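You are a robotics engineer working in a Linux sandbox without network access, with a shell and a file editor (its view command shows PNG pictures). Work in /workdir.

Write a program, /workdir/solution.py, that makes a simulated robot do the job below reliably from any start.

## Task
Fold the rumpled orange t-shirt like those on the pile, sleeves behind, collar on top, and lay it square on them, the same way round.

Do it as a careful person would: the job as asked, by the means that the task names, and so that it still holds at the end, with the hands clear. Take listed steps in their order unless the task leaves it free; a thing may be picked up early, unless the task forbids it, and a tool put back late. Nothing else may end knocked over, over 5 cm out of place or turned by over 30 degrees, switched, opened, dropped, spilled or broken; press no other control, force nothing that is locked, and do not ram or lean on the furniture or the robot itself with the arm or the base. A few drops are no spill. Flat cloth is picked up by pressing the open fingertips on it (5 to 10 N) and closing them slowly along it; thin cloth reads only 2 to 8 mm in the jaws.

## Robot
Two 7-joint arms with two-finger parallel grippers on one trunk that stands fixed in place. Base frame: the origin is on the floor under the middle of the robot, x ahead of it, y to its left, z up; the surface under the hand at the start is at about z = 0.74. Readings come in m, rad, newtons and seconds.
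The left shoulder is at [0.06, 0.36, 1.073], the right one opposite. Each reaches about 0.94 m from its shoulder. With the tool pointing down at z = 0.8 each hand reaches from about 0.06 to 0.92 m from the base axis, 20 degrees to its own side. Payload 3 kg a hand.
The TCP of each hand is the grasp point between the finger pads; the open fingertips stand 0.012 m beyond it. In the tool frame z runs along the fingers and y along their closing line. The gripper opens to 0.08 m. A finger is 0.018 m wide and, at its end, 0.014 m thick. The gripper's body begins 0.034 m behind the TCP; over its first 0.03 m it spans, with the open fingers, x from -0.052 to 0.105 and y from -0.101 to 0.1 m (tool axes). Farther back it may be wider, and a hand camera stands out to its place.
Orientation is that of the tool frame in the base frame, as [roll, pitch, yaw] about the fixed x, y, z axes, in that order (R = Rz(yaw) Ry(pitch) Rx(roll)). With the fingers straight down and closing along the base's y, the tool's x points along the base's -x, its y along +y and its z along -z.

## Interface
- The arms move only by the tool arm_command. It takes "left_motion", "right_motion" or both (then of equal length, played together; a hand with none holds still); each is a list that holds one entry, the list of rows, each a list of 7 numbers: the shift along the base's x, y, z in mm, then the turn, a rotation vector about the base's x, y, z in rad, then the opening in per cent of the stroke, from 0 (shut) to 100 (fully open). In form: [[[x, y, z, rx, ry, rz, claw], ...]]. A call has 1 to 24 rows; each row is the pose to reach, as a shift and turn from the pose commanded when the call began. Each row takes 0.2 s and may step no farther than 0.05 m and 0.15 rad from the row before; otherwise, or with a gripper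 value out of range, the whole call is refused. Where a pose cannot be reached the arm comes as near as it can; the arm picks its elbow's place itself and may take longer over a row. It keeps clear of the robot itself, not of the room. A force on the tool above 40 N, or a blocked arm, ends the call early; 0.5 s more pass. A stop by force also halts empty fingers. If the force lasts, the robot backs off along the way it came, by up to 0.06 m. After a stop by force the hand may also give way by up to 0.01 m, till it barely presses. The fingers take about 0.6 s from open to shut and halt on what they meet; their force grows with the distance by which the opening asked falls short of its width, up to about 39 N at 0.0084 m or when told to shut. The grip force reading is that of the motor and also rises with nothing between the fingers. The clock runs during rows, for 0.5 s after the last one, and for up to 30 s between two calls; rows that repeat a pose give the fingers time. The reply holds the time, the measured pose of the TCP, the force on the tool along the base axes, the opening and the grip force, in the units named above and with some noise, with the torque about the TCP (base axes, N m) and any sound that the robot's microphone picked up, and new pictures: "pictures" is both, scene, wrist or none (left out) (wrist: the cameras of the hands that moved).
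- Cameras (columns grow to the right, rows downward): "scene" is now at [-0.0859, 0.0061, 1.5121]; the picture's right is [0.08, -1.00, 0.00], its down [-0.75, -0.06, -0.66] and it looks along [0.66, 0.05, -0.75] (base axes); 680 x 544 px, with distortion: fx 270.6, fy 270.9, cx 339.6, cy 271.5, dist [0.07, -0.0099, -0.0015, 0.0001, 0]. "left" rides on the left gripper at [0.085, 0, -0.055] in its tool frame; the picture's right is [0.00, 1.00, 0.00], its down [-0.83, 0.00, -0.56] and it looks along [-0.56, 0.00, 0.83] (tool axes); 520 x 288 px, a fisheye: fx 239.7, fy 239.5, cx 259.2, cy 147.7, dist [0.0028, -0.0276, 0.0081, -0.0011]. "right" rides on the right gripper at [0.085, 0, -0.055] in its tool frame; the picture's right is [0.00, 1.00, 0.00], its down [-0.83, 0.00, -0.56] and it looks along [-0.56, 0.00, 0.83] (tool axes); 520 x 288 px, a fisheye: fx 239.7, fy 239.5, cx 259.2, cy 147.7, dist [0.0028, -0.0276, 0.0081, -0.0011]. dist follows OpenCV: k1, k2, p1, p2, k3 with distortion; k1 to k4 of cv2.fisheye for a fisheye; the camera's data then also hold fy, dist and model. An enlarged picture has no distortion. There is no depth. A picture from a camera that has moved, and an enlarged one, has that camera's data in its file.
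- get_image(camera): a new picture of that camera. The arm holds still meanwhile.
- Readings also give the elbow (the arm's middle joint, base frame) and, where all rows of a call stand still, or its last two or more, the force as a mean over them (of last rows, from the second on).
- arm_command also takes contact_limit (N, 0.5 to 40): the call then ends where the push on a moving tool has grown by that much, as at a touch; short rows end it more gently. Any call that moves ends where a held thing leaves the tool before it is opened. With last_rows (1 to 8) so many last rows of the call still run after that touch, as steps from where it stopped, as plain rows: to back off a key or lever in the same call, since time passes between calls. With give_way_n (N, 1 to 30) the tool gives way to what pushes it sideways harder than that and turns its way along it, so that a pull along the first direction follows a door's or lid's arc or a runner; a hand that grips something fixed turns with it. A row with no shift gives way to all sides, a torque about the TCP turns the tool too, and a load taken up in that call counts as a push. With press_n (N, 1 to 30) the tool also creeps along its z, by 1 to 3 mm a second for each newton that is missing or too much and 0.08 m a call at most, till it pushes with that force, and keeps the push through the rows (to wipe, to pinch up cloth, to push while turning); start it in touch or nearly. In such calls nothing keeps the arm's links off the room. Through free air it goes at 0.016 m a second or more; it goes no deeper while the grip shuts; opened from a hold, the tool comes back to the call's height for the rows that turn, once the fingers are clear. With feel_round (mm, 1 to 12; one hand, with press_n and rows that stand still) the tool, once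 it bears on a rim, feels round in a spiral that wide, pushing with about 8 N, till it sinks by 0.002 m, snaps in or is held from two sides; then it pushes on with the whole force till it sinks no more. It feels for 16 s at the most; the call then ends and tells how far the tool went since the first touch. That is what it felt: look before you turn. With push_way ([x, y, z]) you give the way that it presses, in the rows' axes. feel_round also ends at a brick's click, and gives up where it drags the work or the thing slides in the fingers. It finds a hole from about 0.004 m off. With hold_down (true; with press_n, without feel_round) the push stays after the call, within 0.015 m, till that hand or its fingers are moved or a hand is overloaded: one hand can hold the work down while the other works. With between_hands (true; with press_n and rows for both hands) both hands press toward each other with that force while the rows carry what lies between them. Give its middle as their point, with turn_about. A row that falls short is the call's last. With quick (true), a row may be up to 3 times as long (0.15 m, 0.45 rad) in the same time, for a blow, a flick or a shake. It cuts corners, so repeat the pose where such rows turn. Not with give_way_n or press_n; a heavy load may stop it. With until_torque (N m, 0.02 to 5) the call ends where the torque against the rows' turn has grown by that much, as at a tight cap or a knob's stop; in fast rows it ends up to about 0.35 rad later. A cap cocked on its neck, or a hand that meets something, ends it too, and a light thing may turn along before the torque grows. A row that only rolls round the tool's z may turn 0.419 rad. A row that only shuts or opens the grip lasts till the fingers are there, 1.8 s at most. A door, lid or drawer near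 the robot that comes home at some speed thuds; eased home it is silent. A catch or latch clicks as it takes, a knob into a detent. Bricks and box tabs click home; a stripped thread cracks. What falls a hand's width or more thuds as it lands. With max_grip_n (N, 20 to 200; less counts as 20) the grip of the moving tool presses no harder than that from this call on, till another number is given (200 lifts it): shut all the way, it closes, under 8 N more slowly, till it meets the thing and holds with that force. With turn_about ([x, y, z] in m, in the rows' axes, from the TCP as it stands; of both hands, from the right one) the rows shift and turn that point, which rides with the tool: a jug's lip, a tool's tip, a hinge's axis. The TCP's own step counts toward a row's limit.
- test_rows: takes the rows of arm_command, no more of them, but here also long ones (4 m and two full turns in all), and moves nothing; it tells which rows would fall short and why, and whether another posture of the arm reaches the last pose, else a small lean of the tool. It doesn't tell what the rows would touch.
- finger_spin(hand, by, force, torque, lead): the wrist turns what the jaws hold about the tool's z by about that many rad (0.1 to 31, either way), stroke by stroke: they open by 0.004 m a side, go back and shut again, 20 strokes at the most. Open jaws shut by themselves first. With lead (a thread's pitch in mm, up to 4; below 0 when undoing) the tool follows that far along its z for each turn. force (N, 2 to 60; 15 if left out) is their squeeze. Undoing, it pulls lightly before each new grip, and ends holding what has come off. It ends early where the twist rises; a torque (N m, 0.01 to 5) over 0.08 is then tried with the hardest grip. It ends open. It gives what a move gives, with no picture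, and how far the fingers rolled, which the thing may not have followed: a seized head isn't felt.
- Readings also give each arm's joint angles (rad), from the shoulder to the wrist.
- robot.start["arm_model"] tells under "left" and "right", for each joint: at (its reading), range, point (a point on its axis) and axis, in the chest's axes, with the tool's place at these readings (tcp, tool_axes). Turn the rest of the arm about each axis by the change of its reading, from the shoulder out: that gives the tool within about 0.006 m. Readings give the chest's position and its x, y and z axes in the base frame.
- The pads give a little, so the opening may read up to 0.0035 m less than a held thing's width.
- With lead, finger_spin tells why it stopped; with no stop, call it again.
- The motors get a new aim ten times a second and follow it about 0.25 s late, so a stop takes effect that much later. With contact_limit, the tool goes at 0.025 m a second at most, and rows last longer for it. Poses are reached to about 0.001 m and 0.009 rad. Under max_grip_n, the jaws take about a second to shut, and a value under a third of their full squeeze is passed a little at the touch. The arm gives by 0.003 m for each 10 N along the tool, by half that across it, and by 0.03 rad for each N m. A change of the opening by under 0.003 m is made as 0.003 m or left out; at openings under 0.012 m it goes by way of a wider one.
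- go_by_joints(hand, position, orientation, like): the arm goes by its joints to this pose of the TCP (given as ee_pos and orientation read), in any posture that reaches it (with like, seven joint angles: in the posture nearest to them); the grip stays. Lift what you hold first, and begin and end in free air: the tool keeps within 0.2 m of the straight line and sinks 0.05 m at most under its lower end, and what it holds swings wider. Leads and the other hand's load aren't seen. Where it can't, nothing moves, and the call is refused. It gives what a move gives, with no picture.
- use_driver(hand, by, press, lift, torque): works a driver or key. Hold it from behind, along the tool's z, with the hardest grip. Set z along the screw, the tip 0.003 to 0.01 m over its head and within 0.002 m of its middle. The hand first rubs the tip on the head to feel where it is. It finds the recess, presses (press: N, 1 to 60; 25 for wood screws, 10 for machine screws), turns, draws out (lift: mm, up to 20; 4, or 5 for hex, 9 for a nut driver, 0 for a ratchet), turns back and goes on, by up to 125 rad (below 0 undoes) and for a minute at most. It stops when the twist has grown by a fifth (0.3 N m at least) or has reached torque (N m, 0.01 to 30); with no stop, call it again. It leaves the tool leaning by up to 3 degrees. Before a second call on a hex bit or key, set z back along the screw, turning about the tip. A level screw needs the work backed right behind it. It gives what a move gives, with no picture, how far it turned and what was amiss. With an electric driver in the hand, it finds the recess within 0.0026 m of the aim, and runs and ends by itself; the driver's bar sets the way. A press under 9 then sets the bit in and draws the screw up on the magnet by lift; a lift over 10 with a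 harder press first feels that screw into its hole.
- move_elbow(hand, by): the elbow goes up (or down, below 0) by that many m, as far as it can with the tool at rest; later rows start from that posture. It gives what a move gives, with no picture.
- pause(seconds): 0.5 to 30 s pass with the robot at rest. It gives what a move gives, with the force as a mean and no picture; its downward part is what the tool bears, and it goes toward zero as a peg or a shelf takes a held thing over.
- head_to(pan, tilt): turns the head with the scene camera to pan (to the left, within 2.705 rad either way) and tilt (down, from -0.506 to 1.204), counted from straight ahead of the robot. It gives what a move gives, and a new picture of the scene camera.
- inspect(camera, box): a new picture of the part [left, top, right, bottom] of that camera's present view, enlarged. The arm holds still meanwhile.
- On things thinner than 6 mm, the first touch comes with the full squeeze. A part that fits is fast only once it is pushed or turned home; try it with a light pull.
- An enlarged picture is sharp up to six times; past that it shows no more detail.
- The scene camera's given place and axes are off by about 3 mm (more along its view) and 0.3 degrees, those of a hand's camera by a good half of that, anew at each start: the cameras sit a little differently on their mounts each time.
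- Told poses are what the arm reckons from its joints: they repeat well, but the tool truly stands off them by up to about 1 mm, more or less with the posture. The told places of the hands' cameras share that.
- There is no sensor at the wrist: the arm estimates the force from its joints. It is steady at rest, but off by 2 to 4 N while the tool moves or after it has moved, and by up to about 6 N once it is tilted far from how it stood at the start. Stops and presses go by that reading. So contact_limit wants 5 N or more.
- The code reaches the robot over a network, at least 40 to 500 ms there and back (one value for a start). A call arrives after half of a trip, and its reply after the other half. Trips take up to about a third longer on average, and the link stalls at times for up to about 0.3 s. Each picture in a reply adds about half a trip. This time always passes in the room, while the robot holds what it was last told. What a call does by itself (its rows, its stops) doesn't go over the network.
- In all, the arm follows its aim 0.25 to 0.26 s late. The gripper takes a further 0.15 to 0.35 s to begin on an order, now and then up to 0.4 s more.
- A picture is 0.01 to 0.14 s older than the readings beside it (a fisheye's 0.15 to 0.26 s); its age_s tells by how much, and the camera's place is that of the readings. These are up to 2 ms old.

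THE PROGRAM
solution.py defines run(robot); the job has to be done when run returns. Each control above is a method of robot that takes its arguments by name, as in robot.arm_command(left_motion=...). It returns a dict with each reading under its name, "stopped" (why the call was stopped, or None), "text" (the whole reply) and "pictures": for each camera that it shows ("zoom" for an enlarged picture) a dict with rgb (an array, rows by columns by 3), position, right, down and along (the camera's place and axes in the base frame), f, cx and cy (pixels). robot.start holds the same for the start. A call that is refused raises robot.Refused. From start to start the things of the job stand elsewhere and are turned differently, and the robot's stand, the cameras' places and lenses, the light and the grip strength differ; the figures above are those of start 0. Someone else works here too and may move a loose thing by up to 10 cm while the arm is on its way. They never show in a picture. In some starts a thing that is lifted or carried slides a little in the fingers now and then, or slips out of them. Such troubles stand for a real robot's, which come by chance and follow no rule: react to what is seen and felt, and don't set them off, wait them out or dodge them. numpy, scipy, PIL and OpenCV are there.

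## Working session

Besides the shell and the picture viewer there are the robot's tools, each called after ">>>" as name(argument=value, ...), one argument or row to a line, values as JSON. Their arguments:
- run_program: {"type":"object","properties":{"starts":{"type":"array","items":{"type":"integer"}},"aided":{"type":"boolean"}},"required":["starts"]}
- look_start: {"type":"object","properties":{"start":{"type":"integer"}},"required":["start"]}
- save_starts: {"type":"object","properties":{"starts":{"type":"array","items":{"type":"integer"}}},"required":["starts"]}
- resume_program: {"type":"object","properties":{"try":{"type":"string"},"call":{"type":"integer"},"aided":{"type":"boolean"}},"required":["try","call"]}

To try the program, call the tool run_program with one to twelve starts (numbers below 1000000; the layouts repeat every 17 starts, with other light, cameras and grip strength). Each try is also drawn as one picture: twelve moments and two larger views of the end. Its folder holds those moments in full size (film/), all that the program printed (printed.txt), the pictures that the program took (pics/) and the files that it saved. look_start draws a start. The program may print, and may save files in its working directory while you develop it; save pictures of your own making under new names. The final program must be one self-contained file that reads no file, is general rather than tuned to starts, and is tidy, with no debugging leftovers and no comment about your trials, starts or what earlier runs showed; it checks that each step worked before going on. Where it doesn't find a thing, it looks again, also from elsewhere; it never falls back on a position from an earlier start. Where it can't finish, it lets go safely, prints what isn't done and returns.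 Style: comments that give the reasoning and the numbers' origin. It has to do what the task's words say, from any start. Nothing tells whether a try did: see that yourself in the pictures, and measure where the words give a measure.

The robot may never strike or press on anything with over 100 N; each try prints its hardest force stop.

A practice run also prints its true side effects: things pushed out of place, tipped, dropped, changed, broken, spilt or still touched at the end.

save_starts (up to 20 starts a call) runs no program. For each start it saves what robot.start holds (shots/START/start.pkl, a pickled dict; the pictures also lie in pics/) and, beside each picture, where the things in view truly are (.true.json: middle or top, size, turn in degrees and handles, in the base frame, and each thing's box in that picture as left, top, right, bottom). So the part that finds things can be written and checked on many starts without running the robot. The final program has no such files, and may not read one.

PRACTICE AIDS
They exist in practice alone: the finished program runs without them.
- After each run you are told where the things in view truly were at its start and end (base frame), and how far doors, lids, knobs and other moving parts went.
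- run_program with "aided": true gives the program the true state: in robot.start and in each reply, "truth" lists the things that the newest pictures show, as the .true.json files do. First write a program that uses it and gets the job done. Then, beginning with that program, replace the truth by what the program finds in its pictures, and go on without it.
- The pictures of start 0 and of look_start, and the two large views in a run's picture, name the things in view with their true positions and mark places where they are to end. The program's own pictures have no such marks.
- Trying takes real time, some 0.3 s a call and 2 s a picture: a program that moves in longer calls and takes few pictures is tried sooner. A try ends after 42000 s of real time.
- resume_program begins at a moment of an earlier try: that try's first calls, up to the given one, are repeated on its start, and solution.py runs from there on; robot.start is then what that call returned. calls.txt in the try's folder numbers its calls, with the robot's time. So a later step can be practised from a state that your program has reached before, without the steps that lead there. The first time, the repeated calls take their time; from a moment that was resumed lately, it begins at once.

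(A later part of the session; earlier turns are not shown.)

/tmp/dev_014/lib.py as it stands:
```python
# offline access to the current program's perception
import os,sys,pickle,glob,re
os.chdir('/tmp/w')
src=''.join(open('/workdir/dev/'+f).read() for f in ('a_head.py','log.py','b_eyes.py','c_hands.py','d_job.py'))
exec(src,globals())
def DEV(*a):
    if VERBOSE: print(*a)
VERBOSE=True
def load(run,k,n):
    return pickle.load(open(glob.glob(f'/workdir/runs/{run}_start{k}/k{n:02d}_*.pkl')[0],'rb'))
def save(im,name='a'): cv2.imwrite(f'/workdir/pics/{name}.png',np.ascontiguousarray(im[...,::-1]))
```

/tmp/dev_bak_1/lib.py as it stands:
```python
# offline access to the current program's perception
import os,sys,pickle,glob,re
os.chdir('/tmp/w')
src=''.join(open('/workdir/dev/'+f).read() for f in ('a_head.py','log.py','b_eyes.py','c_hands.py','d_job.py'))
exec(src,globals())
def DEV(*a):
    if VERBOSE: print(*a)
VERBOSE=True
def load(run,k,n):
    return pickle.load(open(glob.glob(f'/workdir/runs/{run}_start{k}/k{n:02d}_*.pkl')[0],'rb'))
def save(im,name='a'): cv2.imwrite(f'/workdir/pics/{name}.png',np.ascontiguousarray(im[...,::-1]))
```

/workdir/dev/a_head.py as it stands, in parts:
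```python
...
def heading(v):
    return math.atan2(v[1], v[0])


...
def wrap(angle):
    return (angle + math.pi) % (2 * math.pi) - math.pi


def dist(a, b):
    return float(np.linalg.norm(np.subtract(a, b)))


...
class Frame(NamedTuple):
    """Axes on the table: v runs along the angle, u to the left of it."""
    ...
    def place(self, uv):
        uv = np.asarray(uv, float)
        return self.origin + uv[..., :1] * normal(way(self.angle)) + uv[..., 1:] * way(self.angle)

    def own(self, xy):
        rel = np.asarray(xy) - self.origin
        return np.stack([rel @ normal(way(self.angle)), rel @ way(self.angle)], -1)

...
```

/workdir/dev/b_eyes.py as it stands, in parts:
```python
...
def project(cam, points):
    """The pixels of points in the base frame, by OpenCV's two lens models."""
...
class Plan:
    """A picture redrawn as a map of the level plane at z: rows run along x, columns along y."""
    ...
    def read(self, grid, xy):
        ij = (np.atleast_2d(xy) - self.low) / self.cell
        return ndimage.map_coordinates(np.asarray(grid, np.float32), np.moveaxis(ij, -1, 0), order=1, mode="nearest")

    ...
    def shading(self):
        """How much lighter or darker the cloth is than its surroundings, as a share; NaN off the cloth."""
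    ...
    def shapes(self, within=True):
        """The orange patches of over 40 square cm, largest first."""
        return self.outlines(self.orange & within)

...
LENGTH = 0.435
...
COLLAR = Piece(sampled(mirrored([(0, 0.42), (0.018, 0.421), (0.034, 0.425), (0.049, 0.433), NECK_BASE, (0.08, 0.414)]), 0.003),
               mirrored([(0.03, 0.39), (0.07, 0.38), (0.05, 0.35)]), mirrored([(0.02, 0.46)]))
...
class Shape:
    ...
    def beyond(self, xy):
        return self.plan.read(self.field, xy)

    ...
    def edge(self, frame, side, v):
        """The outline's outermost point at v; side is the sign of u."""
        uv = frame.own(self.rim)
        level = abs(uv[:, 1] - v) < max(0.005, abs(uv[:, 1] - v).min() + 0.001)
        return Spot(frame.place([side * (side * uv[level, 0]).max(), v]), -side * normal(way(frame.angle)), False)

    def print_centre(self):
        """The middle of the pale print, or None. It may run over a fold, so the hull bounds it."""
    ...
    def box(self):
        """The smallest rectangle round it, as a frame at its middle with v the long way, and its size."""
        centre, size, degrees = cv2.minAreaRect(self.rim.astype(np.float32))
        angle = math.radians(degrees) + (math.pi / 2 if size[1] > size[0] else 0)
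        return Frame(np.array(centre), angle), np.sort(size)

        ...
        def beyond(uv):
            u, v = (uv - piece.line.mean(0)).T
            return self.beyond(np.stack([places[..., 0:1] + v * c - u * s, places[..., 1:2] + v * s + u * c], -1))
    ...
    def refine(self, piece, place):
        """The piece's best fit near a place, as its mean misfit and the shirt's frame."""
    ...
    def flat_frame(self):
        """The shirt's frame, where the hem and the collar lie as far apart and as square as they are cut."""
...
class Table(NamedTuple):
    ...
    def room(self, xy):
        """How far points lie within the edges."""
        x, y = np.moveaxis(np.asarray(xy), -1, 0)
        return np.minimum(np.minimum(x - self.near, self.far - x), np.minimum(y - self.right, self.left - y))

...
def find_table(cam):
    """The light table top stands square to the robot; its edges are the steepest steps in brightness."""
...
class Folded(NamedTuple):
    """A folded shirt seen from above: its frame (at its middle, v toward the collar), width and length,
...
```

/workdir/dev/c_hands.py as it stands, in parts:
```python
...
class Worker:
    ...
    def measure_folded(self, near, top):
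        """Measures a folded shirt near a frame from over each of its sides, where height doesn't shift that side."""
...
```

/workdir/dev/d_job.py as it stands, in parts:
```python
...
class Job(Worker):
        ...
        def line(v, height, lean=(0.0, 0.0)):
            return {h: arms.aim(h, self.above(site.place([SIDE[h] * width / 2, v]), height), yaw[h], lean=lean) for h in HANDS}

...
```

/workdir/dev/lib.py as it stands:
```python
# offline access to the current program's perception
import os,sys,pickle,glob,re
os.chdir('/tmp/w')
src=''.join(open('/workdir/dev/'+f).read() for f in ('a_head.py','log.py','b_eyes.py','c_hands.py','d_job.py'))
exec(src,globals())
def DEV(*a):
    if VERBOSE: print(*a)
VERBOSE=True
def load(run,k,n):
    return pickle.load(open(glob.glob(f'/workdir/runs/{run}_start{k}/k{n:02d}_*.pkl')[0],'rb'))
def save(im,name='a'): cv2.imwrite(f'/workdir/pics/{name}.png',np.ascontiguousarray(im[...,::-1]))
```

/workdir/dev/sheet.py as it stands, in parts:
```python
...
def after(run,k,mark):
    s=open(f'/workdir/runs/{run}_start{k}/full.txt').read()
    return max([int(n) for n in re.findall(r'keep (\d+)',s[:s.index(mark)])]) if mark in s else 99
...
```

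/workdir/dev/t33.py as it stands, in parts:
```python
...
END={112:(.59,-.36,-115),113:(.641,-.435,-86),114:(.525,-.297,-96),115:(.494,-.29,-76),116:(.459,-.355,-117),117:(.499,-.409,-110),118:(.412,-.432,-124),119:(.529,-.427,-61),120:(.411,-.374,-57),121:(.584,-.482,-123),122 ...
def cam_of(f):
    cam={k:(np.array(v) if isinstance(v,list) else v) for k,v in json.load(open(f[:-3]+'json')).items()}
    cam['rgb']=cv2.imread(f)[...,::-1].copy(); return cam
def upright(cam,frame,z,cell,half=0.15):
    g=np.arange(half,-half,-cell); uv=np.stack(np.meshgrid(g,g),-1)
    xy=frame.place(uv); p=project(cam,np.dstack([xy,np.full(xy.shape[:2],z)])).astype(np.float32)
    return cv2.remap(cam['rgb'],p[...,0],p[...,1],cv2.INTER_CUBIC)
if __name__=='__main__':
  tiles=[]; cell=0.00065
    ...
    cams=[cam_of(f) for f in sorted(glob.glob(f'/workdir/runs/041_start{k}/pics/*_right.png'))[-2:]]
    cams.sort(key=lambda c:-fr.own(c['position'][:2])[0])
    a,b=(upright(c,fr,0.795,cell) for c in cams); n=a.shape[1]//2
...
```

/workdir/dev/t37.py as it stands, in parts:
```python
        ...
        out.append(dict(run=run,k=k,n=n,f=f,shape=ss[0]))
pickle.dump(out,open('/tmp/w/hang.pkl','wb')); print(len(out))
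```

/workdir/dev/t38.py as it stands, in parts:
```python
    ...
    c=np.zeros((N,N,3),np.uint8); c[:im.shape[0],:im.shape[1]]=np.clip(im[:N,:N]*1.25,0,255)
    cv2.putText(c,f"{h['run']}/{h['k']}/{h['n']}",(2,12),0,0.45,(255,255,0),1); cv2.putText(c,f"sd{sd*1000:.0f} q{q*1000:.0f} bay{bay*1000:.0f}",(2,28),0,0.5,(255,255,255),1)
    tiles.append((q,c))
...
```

View /workdir/pics/a.png

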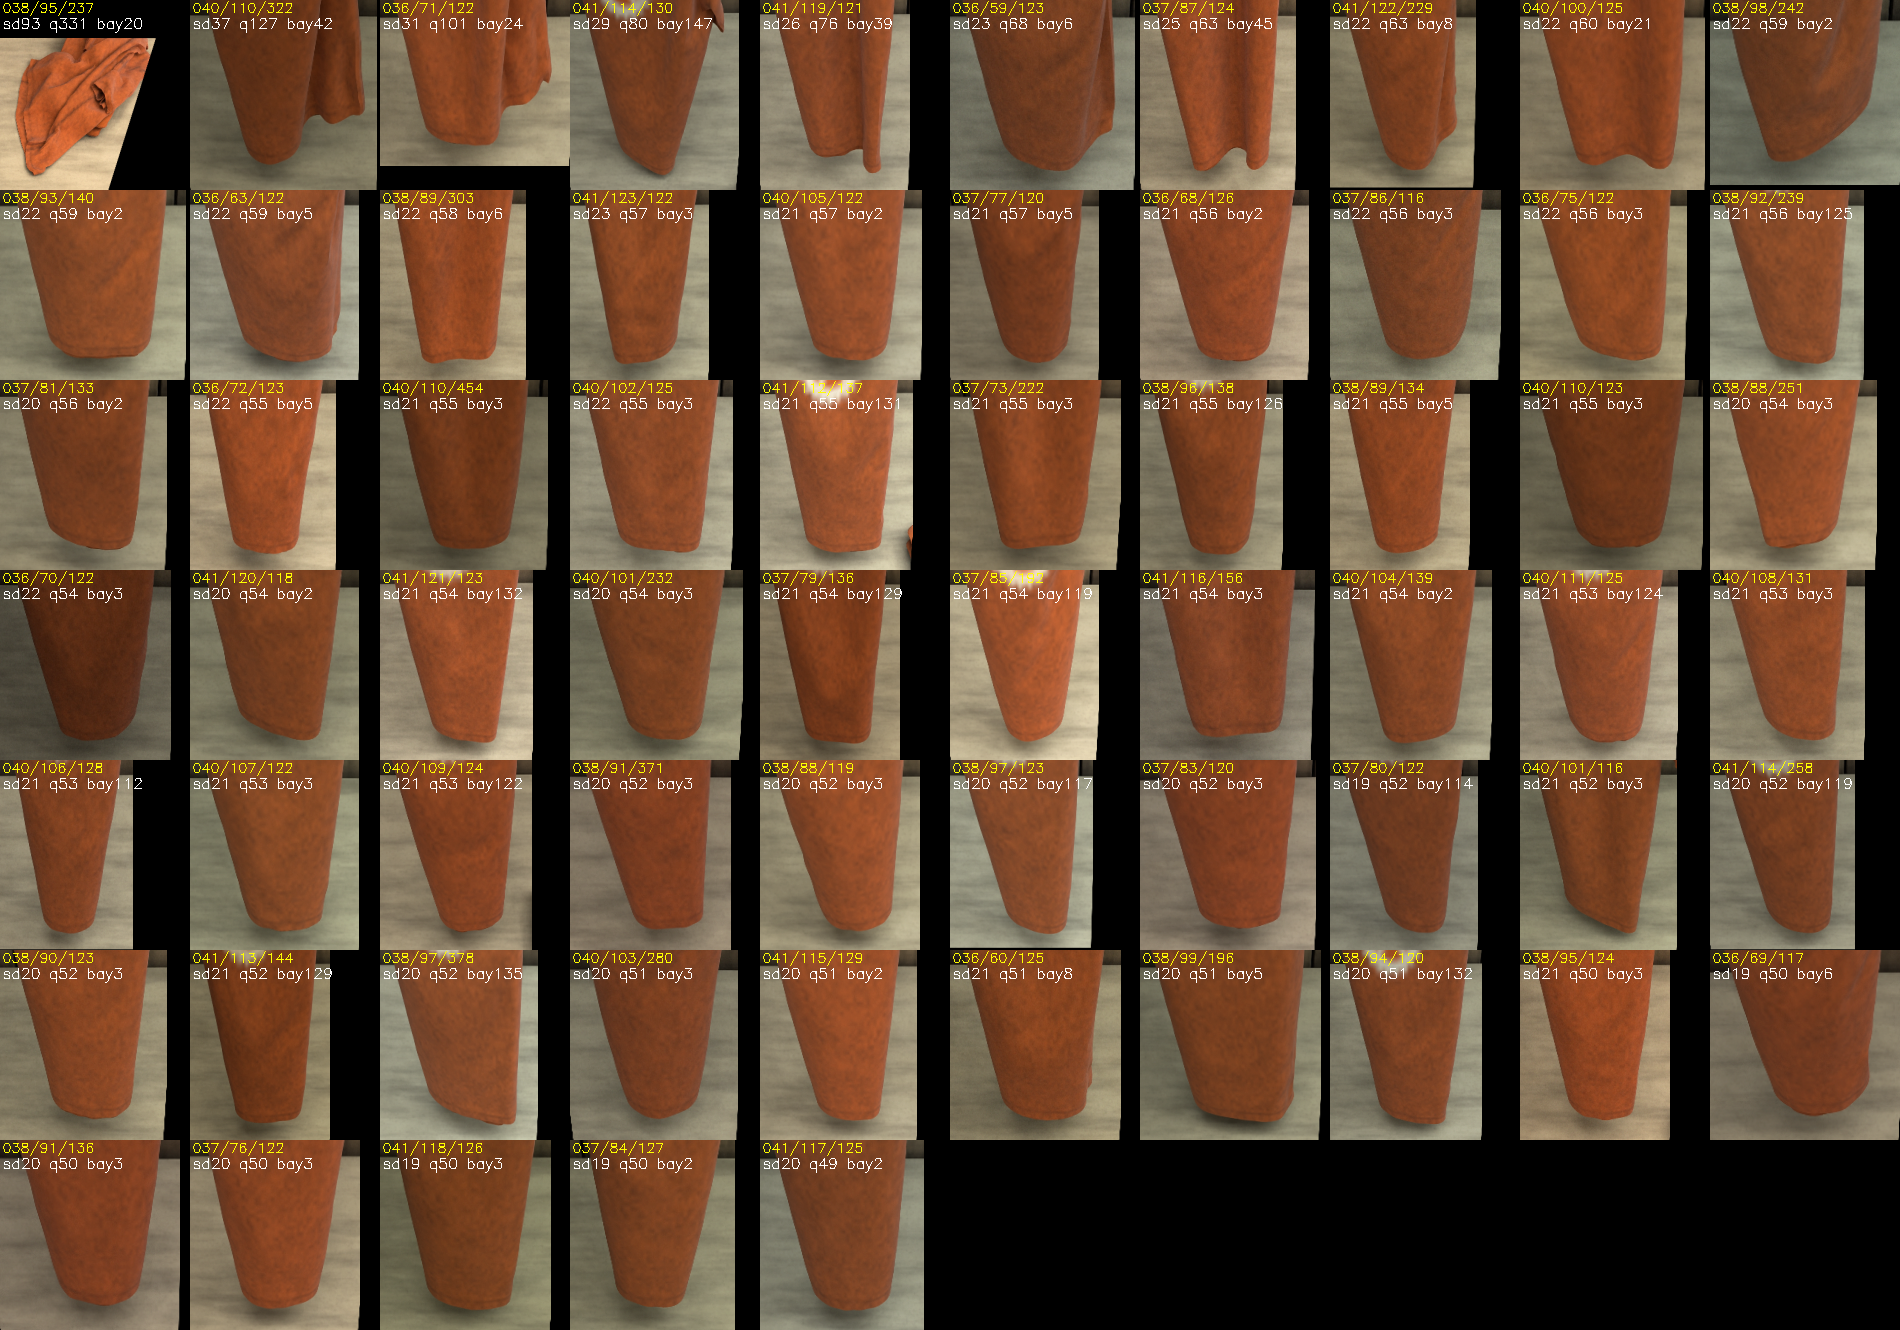

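```bash
cd /workdir/dev; cat > t39.py <<'E'
from t33 import *
H=pickle.load(open('/tmp/w/hang.pkl','rb'))
def streak(s,along=0.03,fine=0.004,coarse=0.012,inset=0.009):
    """resample by rays from the camera's foot, so that upright lines are columns"""
    P=s.plan; eye=P.cam['position'][:2]
    rel=s.rim-eye; r0=np.linalg.norm(rel,axis=1).min()
    a=np.arctan2(rel[:,1],rel[:,0]); 
    R,A=np.meshgrid(r0+np.arange(0,0.26,0.002),np.arange(a.min(),a.max(),0.002/(r0+.1)),indexing='ij')
    xy=eye+np.dstack([R*np.cos(A),R*np.sin(A)])
    cloth=(s.beyond(xy)<-0.004)&(P.read(P.orange&P.seen,xy)>.99)
    light=np.log(P.read(P.rgb[...,0],xy)+10.)*cloth
    f,c=(ndimage.gaussian_filter(light,(along/.002,w/.002))/(ndimage.gaussian_filter(cloth*1.,(along/.002,w/.002))+1e-6) for w in (fine,coarse))
    d=np.where((s.beyond(xy)<-inset)&cloth,f-c,0)
    return d
def streak2(s,along=0.03,inset=0.009):
    P=s.plan; sh=P.shading(); m=(s.field<-inset)&np.isfinite(sh)&P.seen
    near=P.xy[...,0]<s.rim[:,0].min()+0.25
    d=ndimage.gaussian_filter(np.where(m,sh,0),(along/P.cell,0.002/P.cell))
    return np.where(m&near,d,0)
if __name__=='__main__':
  tiles=[]
  for i,h in enumerate(H):
    if i+1<len(H) and H[i+1]['k']==h['k'] and H[i+1]['run']==h['run'] and H[i+1]['n']-h['n']<7: continue
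    s=h['shape']; P=s.plan
    d=streak(s); q=np.ptp(d); q2=np.ptp(streak2(s))
    im=P.rgb[::-1,::-1].copy(); N=190; sc=N/max(im.shape[:2]); im=cv2.resize(im,None,fx=sc,fy=sc,interpolation=cv2.INTER_AREA)
    c=np.zeros((N,N,3),np.uint8); c[:im.shape[0],:im.shape[1]]=np.clip(im[:N,:N]*1.25,0,255)
    cv2.putText(c,f"{h['run']}/{h['k']}/{h['n']}",(2,12),0,0.45,(255,255,0),1); cv2.putText(c,f"a{q*1000:.0f} b{q2*1000:.0f}",(2,28),0,0.5,(255,255,255),1)
    tiles.append((q,q2,c,f"{h['run']}/{h['k']}/{h['n']}"))
  print([(t[3],round(t[0]*1000)) for t in sorted(tiles,key=lambda t:-t[0])][:24])
  print([(t[3],round(t[1]*1000)) for t in sorted(tiles,key=lambda t:-t[1])][:24])
  tiles=[t[2] for t in sorted(tiles,key=lambda t:-t[0])][:30]
  save(np.vstack([np.hstack(tiles[i:i+10]) for i in range(0,len(tiles),10)]))
E
python t39.py
cat > t40.py <<'E'
# dataset of all folded-shirt measures after a hang, with the pile measured before
from t33 import *
import lib; lib.VERBOSE=False; lib.KEEP=lambda *a,**k:None
H=pickle.load(open('/tmp/w/hang.pkl','rb'))
class W(Worker):
    def __init__(s,cams): s.cams=cams
    def look_down(s,*a): return s.cams
def measure(cams,top):
    c=np.mean([q['position'][:2] for q in cams],0)
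    P=Plan(cams[0],top,c-.3,c+.3,.003); ss=[s for s in P.shapes() if s.print_centre() is not None]
    s=min(ss,key=lambda s:dist(s.centre,c))
    return W(cams).measure_folded(s.box()[0],top)
if __name__=='__main__':
 out=[]
 for run in ('036','037','038','040','041'):
  for d in sorted(glob.glob(f'/workdir/runs/{run}_start*'),key=lambda d:int(d.split('start')[1])):
    k=int(d.split('start')[1]); fs=sorted(glob.glob(d+'/pics/*_right.png'))[1:]; ns=[int(os.path.basename(f)[:3]) for f in fs]
    pairs=[];i=0
    while i+1<len(fs):
        if ns[i+1]-ns[i]<=3: pairs.append((ns[i],fs[i],fs[i+1])); i+=2
        else: i+=1
    hs=[h['n'] for h in H if h['run']==run and h['k']==k]
    for hn in hs:
        if any(0<m-hn<7 for m in hs): continue
        before=[p for p in pairs if p[0]<hn]; after=[p for p in pairs if p[0]>hn]
        if not after or after[0][0]-hn>12: continue
        seq=[after[0]]
        for p in after[1:]:
            if 0<p[0]-seq[-1][0]<=9 and len(seq)<3: seq.append(p)
            else: break
        try:
            pc=[cam_of(f) for f in before[-1][1:]]; pile=measure(pc,.78)
        except Exception as e: print(run,k,hn,'pile',e); continue
        for j,p in enumerate(seq):
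            try: cams=[cam_of(f) for f in p[1:]]; laid=measure(cams,.81)
            except Exception as e: print(run,k,p[0],e); continue
            if dist(laid.frame.origin,pile.frame.origin)>.04: break
            out.append(dict(run=run,k=k,hn=hn,n=p[0],j=j,cams=cams,laid=tuple(laid),pile=tuple(pile),pcams=pc))
 pickle.dump([{**o,'laid':(tuple(o['laid'][0]),)+o['laid'][1:],'pile':(tuple(o['pile'][0]),)+o['pile'][1:]} for o in out],open('/tmp/w/laid.pkl','wb')); print(len(out))
E
time python t40.py
```

```text
[('038/95/237', 265), ('040/110/322', 197), ('036/71/122', 170), ('041/119/121', 146), ('037/87/124', 135), ('036/59/123', 101), ('041/123/122', 90), ('040/101/116', 89), ('040/100/125', 87), ('040/110/454', 80), ('040/104/139', 78), ('037/73/222', 77), ('037/79/136', 77), ('036/60/125', 76), ('041/121/123', 75), ('037/77/120', 74), ('041/113/144', 73), ('040/102/125', 73), ('038/91/136', 72), ('038/92/239', 71), ('036/72/123', 70), ('041/116/156', 69), ('038/94/120', 69), ('038/98/242', 67)]
[('038/95/237', 213), ('040/110/322', 177), ('036/71/122', 147), ('041/119/121', 105), ('036/59/123', 83), ('037/87/124', 83), ('041/122/229', 60), ('040/100/125', 59), ('036/63/122', 48), ('037/79/136', 42), ('036/72/123', 41), ('036/75/122', 41), ('038/97/378', 40), ('037/73/222', 40), ('040/101/116', 39), ('040/110/454', 38), ('041/116/156', 38), ('038/89/303', 36), ('038/97/123', 35), ('041/114/130', 34), ('038/91/136', 34), ('041/120/118', 33), ('038/95/124', 32), ('037/77/120', 32)]
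77
real	0m20.507s
user	0m18.271s
sys	0m1.963s
```

View /workdir/pics/a.png

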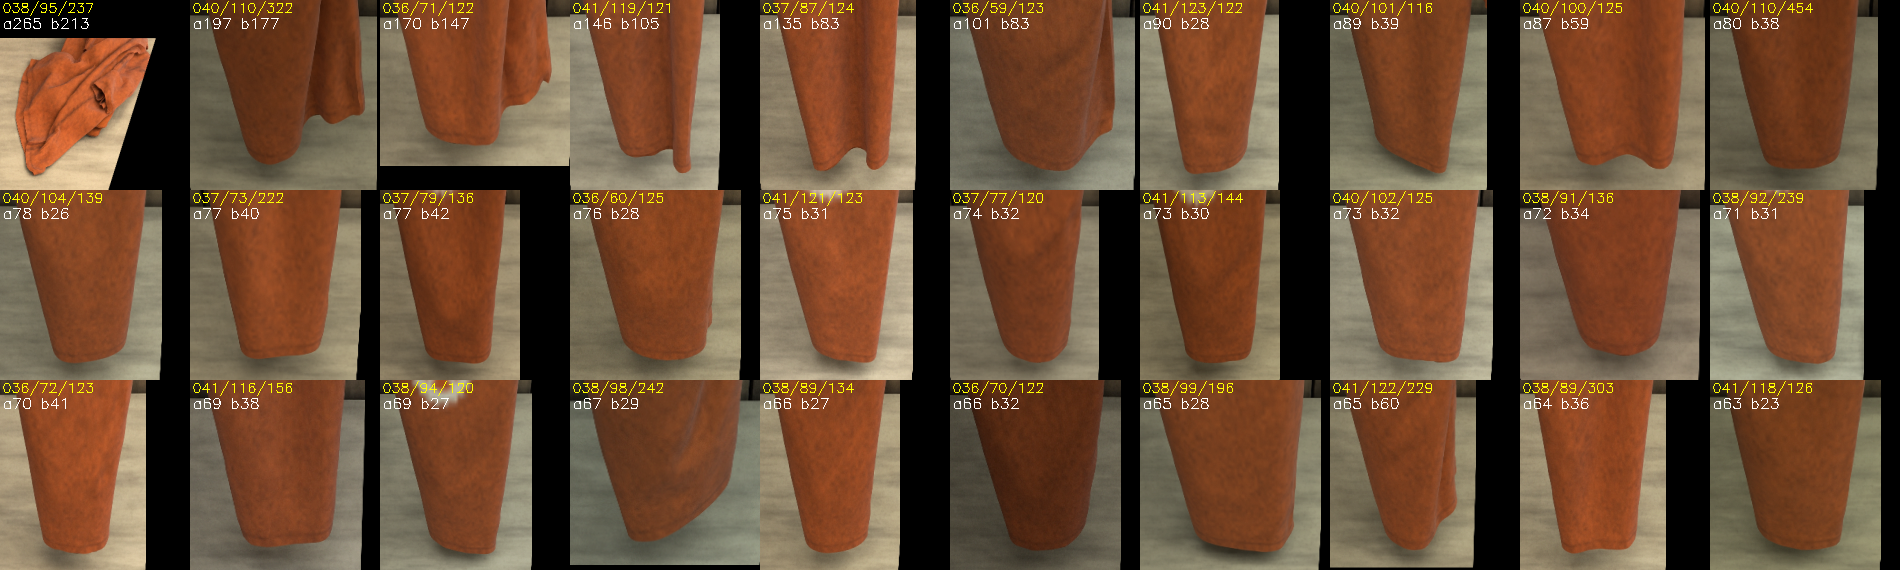

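```bash
cd /workdir/dev; cat > t41.py <<'E'
from t33 import *
import lib; lib.VERBOSE=False
L=pickle.load(open('/tmp/w/laid.pkl','rb'))
def F(t): return Folded(Frame(*t[0]),*t[1:])
def printsize(cams,f):
    r=[]
    for c in cams:
        P=Plan(c,f.top,f.print_at-.08,f.print_at+.08,.001)
        inside=f.beyond(P.xy)<0.003
        lab,_=ndimage.label(~P.orange&inside&(np.linalg.norm(P.xy-f.print_at,axis=-1)<.056),np.ones((3,3)))
        m=ndimage.binary_fill_holes(lab==np.bincount(lab.ravel())[1:].argmax()+1)
        uv=f.frame.own(P.xy[m]); r.append(np.ptp(np.percentile(uv[:,0],[2,98])))
    return np.array(r)
def crease(cams,f):
    """strongest line in the shading, any direction"""
    best=0
    for c in cams:
        P=Plan(c,f.top,f.frame.origin-.15,f.frame.origin+.15); uv=f.frame.own(P.xy)
        sh=P.shading(); m=(abs(uv[...,0])<.075)&(uv[...,1]>-.095)&(uv[...,1]<.04)&np.isfinite(sh)
        best=max(best,np.percentile(abs(ndimage.gaussian_filter(np.where(m,sh,0),2))[m],99))
    return best
def tile(o,txt,cell=.0012):
    laid,pile=F(o['laid']),F(o['pile']); fr=pile.frame
    cams=sorted(o['cams'],key=lambda c:-fr.own(c['position'][:2])[0])
    a,b=(upright(c,fr,laid.top,cell,.14) for c in cams); n=a.shape[1]//2
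    im=np.hstack([a[:,:n],b[:,n:]]).copy(); im=np.clip(im*(175/np.percentile(im[...,0],60)),0,255).astype(np.uint8)
    cv2.putText(im,f"{o['run']}/{o['k']}/{o['n']}.{o['j']}",(2,12),0,0.45,(0,0,160),1)
    cv2.putText(im,txt,(2,im.shape[0]-4),0,0.43,(0,0,160),1); return im
if __name__=='__main__':
  T=[]
  for i,o in enumerate(L):
    if i+1<len(L) and L[i+1]['j']>0: continue
    laid,pile=F(o['laid']),F(o['pile'])
    shift=pile.frame.own(laid.print_at)-pile.frame.own(pile.print_at)
    pw=printsize(o['cams'],laid)/printsize(o['pcams'],pile).mean()
    r=laid.shading/pile.shading; c=crease(o['cams'],laid)
    T.append((r,tile(o,f"r{r:.2f} p{pw.min():.2f} s{shift[0]*1000:.0f},{shift[1]*1000:.0f} c{c*1000:.0f} z{(laid.top-pile.top)*1000:.0f}")))
  T=[t for _,t in sorted(T,key=lambda t:-t[0])]; print(len(T))
  while len(T)%8: T.append(T[0]*0)
  save(np.vstack([np.hstack(T[i:i+8]) for i in range(0,len(T),8)]))
E
python t41.py
```

```text
58
```

View /workdir/pics/a.png

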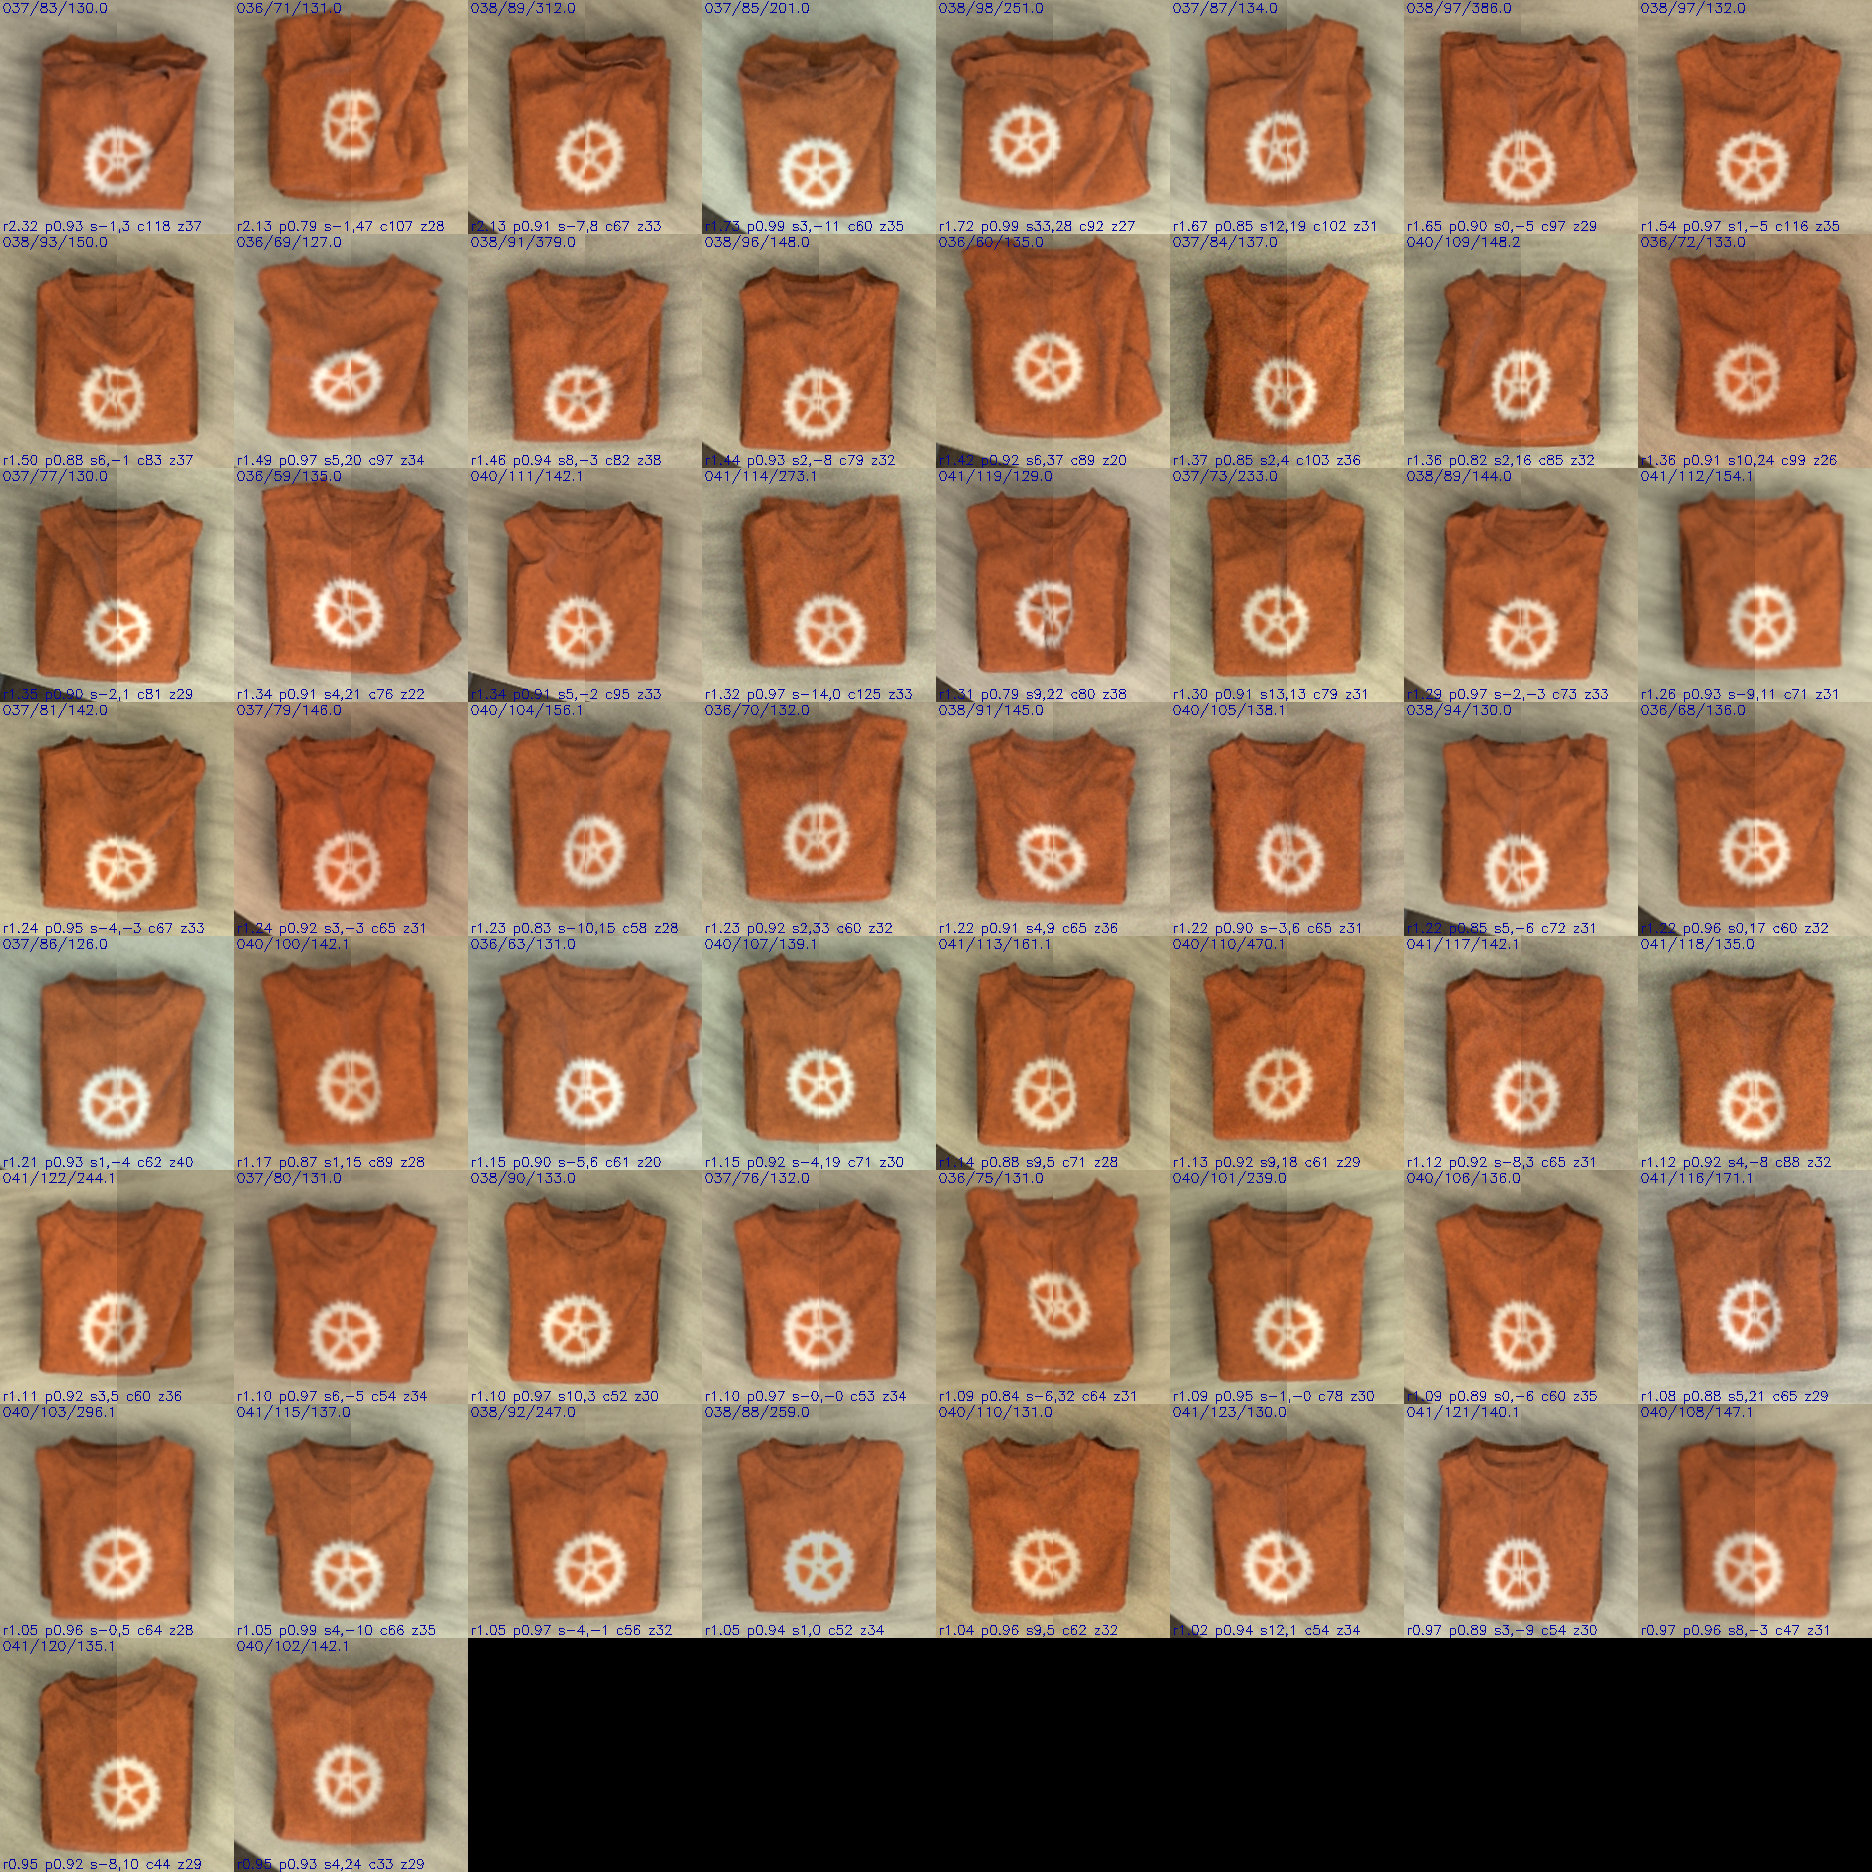

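```bash
cd /workdir/dev; cat > t42.py <<'E'
from t33 import *
import lib; lib.VERBOSE=False
H=pickle.load(open('/tmp/w/hang.pkl','rb'))
TRUE={112:2,113:-3,114:-14,115:8,116:16,117:3,118:-2,119:9,120:10,121:6,122:6,123:28}
import t30
N40={100:(.604,-.428),101:(.484,-.478),102:(.623,-.372),103:(.481,-.317),104:(.67,-.545),105:(.541,-.413),106:(.781,-.386),107:(.687,-.562),108:(.548,-.21),109:(.697,-.33),110:(.676,-.409),111:(.55,-.447)}
for k,(x,y,a) in t30.END.items(): TRUE[k]=round(1000*Frame(np.array([x,y]),math.radians(a+90)).own(np.array(N40[k]))[0])
def shape_of(f):
    d=os.path.dirname(f); n=int(os.path.basename(f)[:3]); sc=cam_of(f'{d}/{n-1:03d}_scene.png'); t=find_table(sc)
    wide=Plan(sc,.743,(t.near-.04,t.right),(t.far-.015,t.left),.004)
    cam=cam_of(f); uv=project(cam,np.dstack([wide.xy,np.full(wide.xy.shape[:2],.743)]))
    c=wide.xy.reshape(-1,2)[np.linalg.norm(uv-np.array(cam['rgb'].shape[1::-1])/2,axis=-1).argmin()]
    s=min(wide.shapes(),key=lambda s:dist(s.centre,c))
    P=Plan(cam,.743,s.points.min(0)-.04,s.points.max(0)+.04); return P.shapes(t.room(P.xy)>-.04)[0]
if __name__=='__main__':
 out=[]
 for i,h in enumerate(H):
    if h['run'] not in('038','040','041') or (h['k'],h['n'])==(95,237): continue
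    if i and H[i-1]['k']==h['k'] and h['n']-H[i-1]['n']<7: continue
    d=os.path.dirname(h['f'])
    fs=[f for f in sorted(glob.glob(d+'/*_zoom.png'))[1:] if int(os.path.basename(f)[:3])<h['n'] and os.path.exists(f"{d}/{int(os.path.basename(f)[:3])-1:03d}_scene.png")]
    for back in (5,6,7):
        flat=shape_of(fs[-back]); frame=flat.flat_frame()
        if frame is not None: break
    else: print(h['k'],'no flat'); continue
    last=not any(g['k']==h['k'] and g['n']>h['n']+7 for g in H)
    out.append(dict(run=h['run'],k=h['k'],n=h['n'],frame=tuple(frame),seq=[shape_of(f) for f in fs[-back:]],true=TRUE.get(h['k']) if last else None))
 pickle.dump(out,open('/tmp/w/strip.pkl','wb'))
E
python t42.py; cat > t43.py <<'E'
from t33 import *
import lib; lib.VERBOSE=False
S=pickle.load(open('/tmp/w/strip.pkl','rb')); T=[]
for o in S:
    frame=Frame(*o['frame']); strip=o['seq'][-1]
    middles = [(strip.edge(frame, 1, v).xy + strip.edge(frame, -1, v).xy) / 2 for v in (0.37, 0.35, 0.33, 0.2, 0.16, 0.12)]
    axis = Frame(np.mean(middles[:3], 0), heading(np.mean(middles[3:], 0) - np.mean(middles[:3], 0)))
    notch,collar=strip.refine(COLLAR,np.r_[frame.place(COLLAR.line.mean(0)),frame.angle])
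    neck=collar.place([0,LENGTH]); u=axis.own(neck)[0]
    uv=axis.own(strip.rim); w=np.ptp(uv[uv[:,1]<0,0])
    print(o['run'],o['k'],o['n'],'notch %.1f'%(notch*1000),'collar u %+.0f'%(u*1000),'true',o['true'],'w %.0f'%(w*1000),'turn %.2f'%wrap(collar.angle-axis.angle-math.pi),'moved',(frame.own(neck)*1000).round())
    im=upright(strip.plan.cam,Frame(axis.place([0,.04]),axis.angle),.743,.0013,.15); im=np.clip(im*(175/np.percentile(im[...,0],60)),0,255).astype(np.uint8)
    cv2.putText(im,f"{o['k']}/{o['n']} u{u*1000:.0f}",(2,12),0,0.5,(0,0,160),1); T.append(im)
while len(T)%8: T.append(T[0]*0)
save(np.vstack([np.hstack(T[i:i+8]) for i in range(0,len(T),8)]))
E
python t43.py; cd ../runs; for d in 035* 036* 037* 038* 039* 040* 041*; do if [ -s $d/printed.txt ]; then echo "$d: $(grep -h -E 'Starting|Not done' $d/printed.txt | cut -c1-70| tr '\n' '|') $(tail -1 $d/calls.txt)"; fi; done
```

```text
95 no flat
038 88 115 notch 0.7 collar u +3 true None w 192 turn -0.05 moved [ -2. 438.]
038 88 247 notch 0.6 collar u +9 true None w 198 turn -0.11 moved [ -9. 431.]
038 89 130 notch 0.9 collar u -6 true None w 205 turn -0.01 moved [ -4. 437.]
038 89 299 notch 1.4 collar u -2 true None w 197 turn -0.05 moved [ -1. 436.]
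038 90 119 notch 0.8 collar u +2 true None w 192 turn 0.02 moved [ -0. 438.]
038 91 132 notch 0.8 collar u +3 true None w 209 turn -0.02 moved [ -2. 432.]
038 91 367 notch 1.1 collar u +0 true None w 195 turn -0.02 moved [  0. 439.]
038 92 235 notch 0.8 collar u +1 true None w 194 turn 0.02 moved [ -6. 437.]
038 93 136 notch 0.6 collar u +12 true None w 191 turn -0.08 moved [ -4. 435.]
038 94 116 notch 0.8 collar u +1 true None w 192 turn 0.05 moved [ -8. 437.]
038 95 120 notch 1.0 collar u +2 true None w 199 turn 0.07 moved [ -4. 436.]
038 96 134 notch 0.9 collar u -1 true None w 195 turn -0.01 moved [ -1. 441.]
038 97 119 notch 0.9 collar u -1 true None w 196 turn 0.01 moved [ -5. 438.]
038 97 374 notch 1.1 collar u -0 true None w 185 turn 0.02 moved [ -1. 440.]
038 98 238 notch 1.5 collar u +33 true None w 237 turn -0.17 moved [ -5. 424.]
038 99 196 notch 1.0 collar u +10 true None w 201 turn 0.00 moved [ -4. 431.]
040 100 121 notch 0.9 collar u +6 true 16 w 200 turn -0.02 moved [ -3. 441.]
040 101 116 notch 0.8 collar u -8 true None w 190 turn 0.07 moved [ -0. 438.]
040 101 228 notch 1.0 collar u -0 true 0 w 201 turn 0.03 moved [ -0. 438.]
040 102 121 notch 0.9 collar u -1 true 4 w 197 turn -0.00 moved [ -3. 442.]
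040 103 276 notch 0.7 collar u +1 true 10 w 185 turn 0.02 moved [  1. 430.]
040 104 135 notch 1.0 collar u -2 true -5 w 201 turn -0.05 moved [ -6. 441.]
040 105 118 notch 1.2 collar u -3 true 5 w 190 turn 0.01 moved [ -1. 439.]
040 106 124 notch 0.9 collar u +7 true 9 w 198 turn 0.02 moved [ -6. 433.]
040 107 118 notch 0.8 collar u -3 true -7 w 198 turn 0.04 moved [ -3. 439.]
040 108 127 notch 0.7 collar u +1 true 2 w 193 turn 0.00 moved [ -0. 441.]
040 109 120 notch 0.8 collar u +0 true 3 w 199 turn -0.03 moved [  1. 433.]
040 110 119 notch 1.0 collar u +14 true None w 215 turn -0.02 moved [ -3. 432.]
040 110 322 notch 0.9 collar u +8 true None w 207 turn -0.07 moved [ -1. 434.]
040 110 450 notch 0.9 collar u +9 true 12 w 197 turn -0.06 moved [ -4. 432.]
040 111 121 notch 1.1 collar u +8 true 7 w 189 turn 0.03 moved [  0. 433.]
041 112 133 notch 0.9 collar u +5 true 2 w 193 turn -0.04 moved [-10. 433.]
041 113 140 notch 0.8 collar u +3 true -3 w 189 turn -0.04 moved [ -1. 434.]
041 114 130 notch 3.2 collar u -5 true None w 187 turn 0.11 moved [-10. 434.]
041 114 254 notch 1.0 collar u -8 true -14 w 187 turn 0.01 moved [ -1. 440.]
041 115 125 notch 0.8 collar u +2 true 8 w 195 turn 0.02 moved [ -2. 438.]
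041 116 152 notch 0.7 collar u +7 true 16 w 195 turn -0.06 moved [ -8. 432.]
041 117 121 notch 0.9 collar u -1 true 3 w 190 turn -0.00 moved [ -2. 439.]
041 118 122 notch 0.7 collar u -4 true -2 w 192 turn 0.03 moved [ -2. 439.]
041 119 117 notch 0.8 collar u +2 true 9 w 198 turn 0.01 moved [ -3. 435.]
041 120 114 notch 0.7 collar u +1 true 10 w 190 turn 0.02 moved [ -1. 438.]
041 121 119 notch 0.9 collar u +5 true 6 w 204 turn 0.02 moved [ -8. 437.]
041 122 225 notch 1.0 collar u +3 true 6 w 200 turn -0.04 moved [ -5. 438.]
041 123 118 notch 1.1 collar u +18 true 28 w 205 turn -0.00 moved [ -8. 434.]
035_start51: Not done: a hand fell short of its place| 125 287.7 s arm_command
035_start58: Not done neatly: the shirt's chest or collar isn't smooth| 340 709.3 s arm_command
035_start61: Not done: the pile may not be back in its place: no print shows on top|Not done neatly: the shirt's chest or collar isn't smooth|Not done neatly: something sticks out at the shirt's side| 305 736.6 s arm_command
035_start64: Not done: a hand fell short of its place| 157 421.1 s arm_command
035_start65: Not done: a hand fell short of its place| 141 309.5 s arm_command
035_start67: Not done: a hand fell short of its place| 155 418.8 s arm_command
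035_start74: Not done: the shirt could not be spread out| 292 660.4 s arm_command
036_start59: Not done neatly: the sides aren't folded straight|Not done neatly: the shirt doesn't lie square on the pile| 140 256.0 s arm_command
036_start60: Not done neatly: the sides aren't folded straight|Not done neatly: the shirt doesn't lie square on the pile|Not done neatly: the shirt's chest or collar isn't smooth| 140 250.8 s arm_command
036_start62: Not done: the shirt could not be spread out| 167 462.9 s arm_command
036_start63: Not done neatly: the sides aren't folded straight|Not done neatly: the shirt doesn't lie square on the pile| 118 236.1 s arm_command
036_start66: Not done: the shirt could not be spread out| 166 375.0 s arm_command
036_start68: Not done neatly: the sides aren't folded straight|Not done neatly: the shirt doesn't lie square on the pile| 132 243.7 s arm_command
036_start69: Not done neatly: the sides aren't folded straight|Not done neatly: the shirt doesn't lie square on the pile| 126 242.0 s arm_command
036_start70: Not done neatly: the sides aren't folded straight|Not done neatly: the shirt doesn't lie square on the pile| 138 257.6 s arm_command
036_start71: Not done neatly: the sides aren't folded straight|Not done neatly: the shirt doesn't lie square on the pile|Not done neatly: the shirt's chest or collar isn't smooth| 136 283.1 s arm_command
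036_start72: Not done neatly: the sides aren't folded straight|Not done neatly: the shirt doesn't lie square on the pile| 138 323.2 s arm_command
036_start75: Not done neatly: the sides aren't folded straight|Not done neatly: the shirt doesn't lie square on the pile| 116 233.5 s arm_command
036_start78: Not done: stopped in row 4 (left hand): the held thing left the tool; |Not done neatly: the sides aren't folded straight| 121 305.1 s arm_command
037_start77: Not done: the shirt could not be spread out| 246 512.1 s arm_command
037_start80: Not done: the shirt could not be spread out| 233 495.7 s arm_command
037_start82: Not done: the shirt could not be spread out| 213 494.9 s arm_command
037_start86: Not done: the shirt could not be spread out| 238 512.0 s arm_command
037_start87: Not done: the shirt could not be spread out| 245 533.3 s arm_command
038_start90: Not done: the shirt could not be spread out| 264 600.1 s arm_command
038_start93: Not done: the cloth isn't in the jaws| 308 730.1 s arm_command
038_start94: Not done: the shirt could not be spread out| 301 661.9 s arm_command
038_start95: Not done: the shirt could not be spread out| 272 672.0 s arm_command
038_start96: Not done: the shirt could not be spread out| 307 728.9 s arm_command
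038_start97: Not done neatly: a side of the strip has swung open|Not done neatly: a side of the strip has swung open|Not done neatly: the shirt sticks out over the pile|Not done neatly: the shirt doesn't lie square on the pile|Not done neatly: the shirt's chest or collar isn't smooth| 379 770.3 s arm_command
038_start98: Not done neatly: the sides aren't folded straight|Not done neatly: the shirt sticks out over the pile|Not done neatly: the shirt doesn't lie square on the pile|Not done neatly: the shirt's chest or collar isn't smooth| 245 580.4 s arm_command
038_start99: Not done: the shirt could not be spread out| 261 615.4 s arm_command
039_start90:  238 535.4 s get_image
040_start101: Starting anew: a side of the strip has swung open| 217 462.2 s arm_command
040_start110: Starting anew: the shirt doesn't lie square on the pile|Starting anew: a side of the strip has swung open| 443 1005.1 s arm_command
041_start114: Starting anew: a side of the strip has swung open| 249 620.0 s arm_command
```

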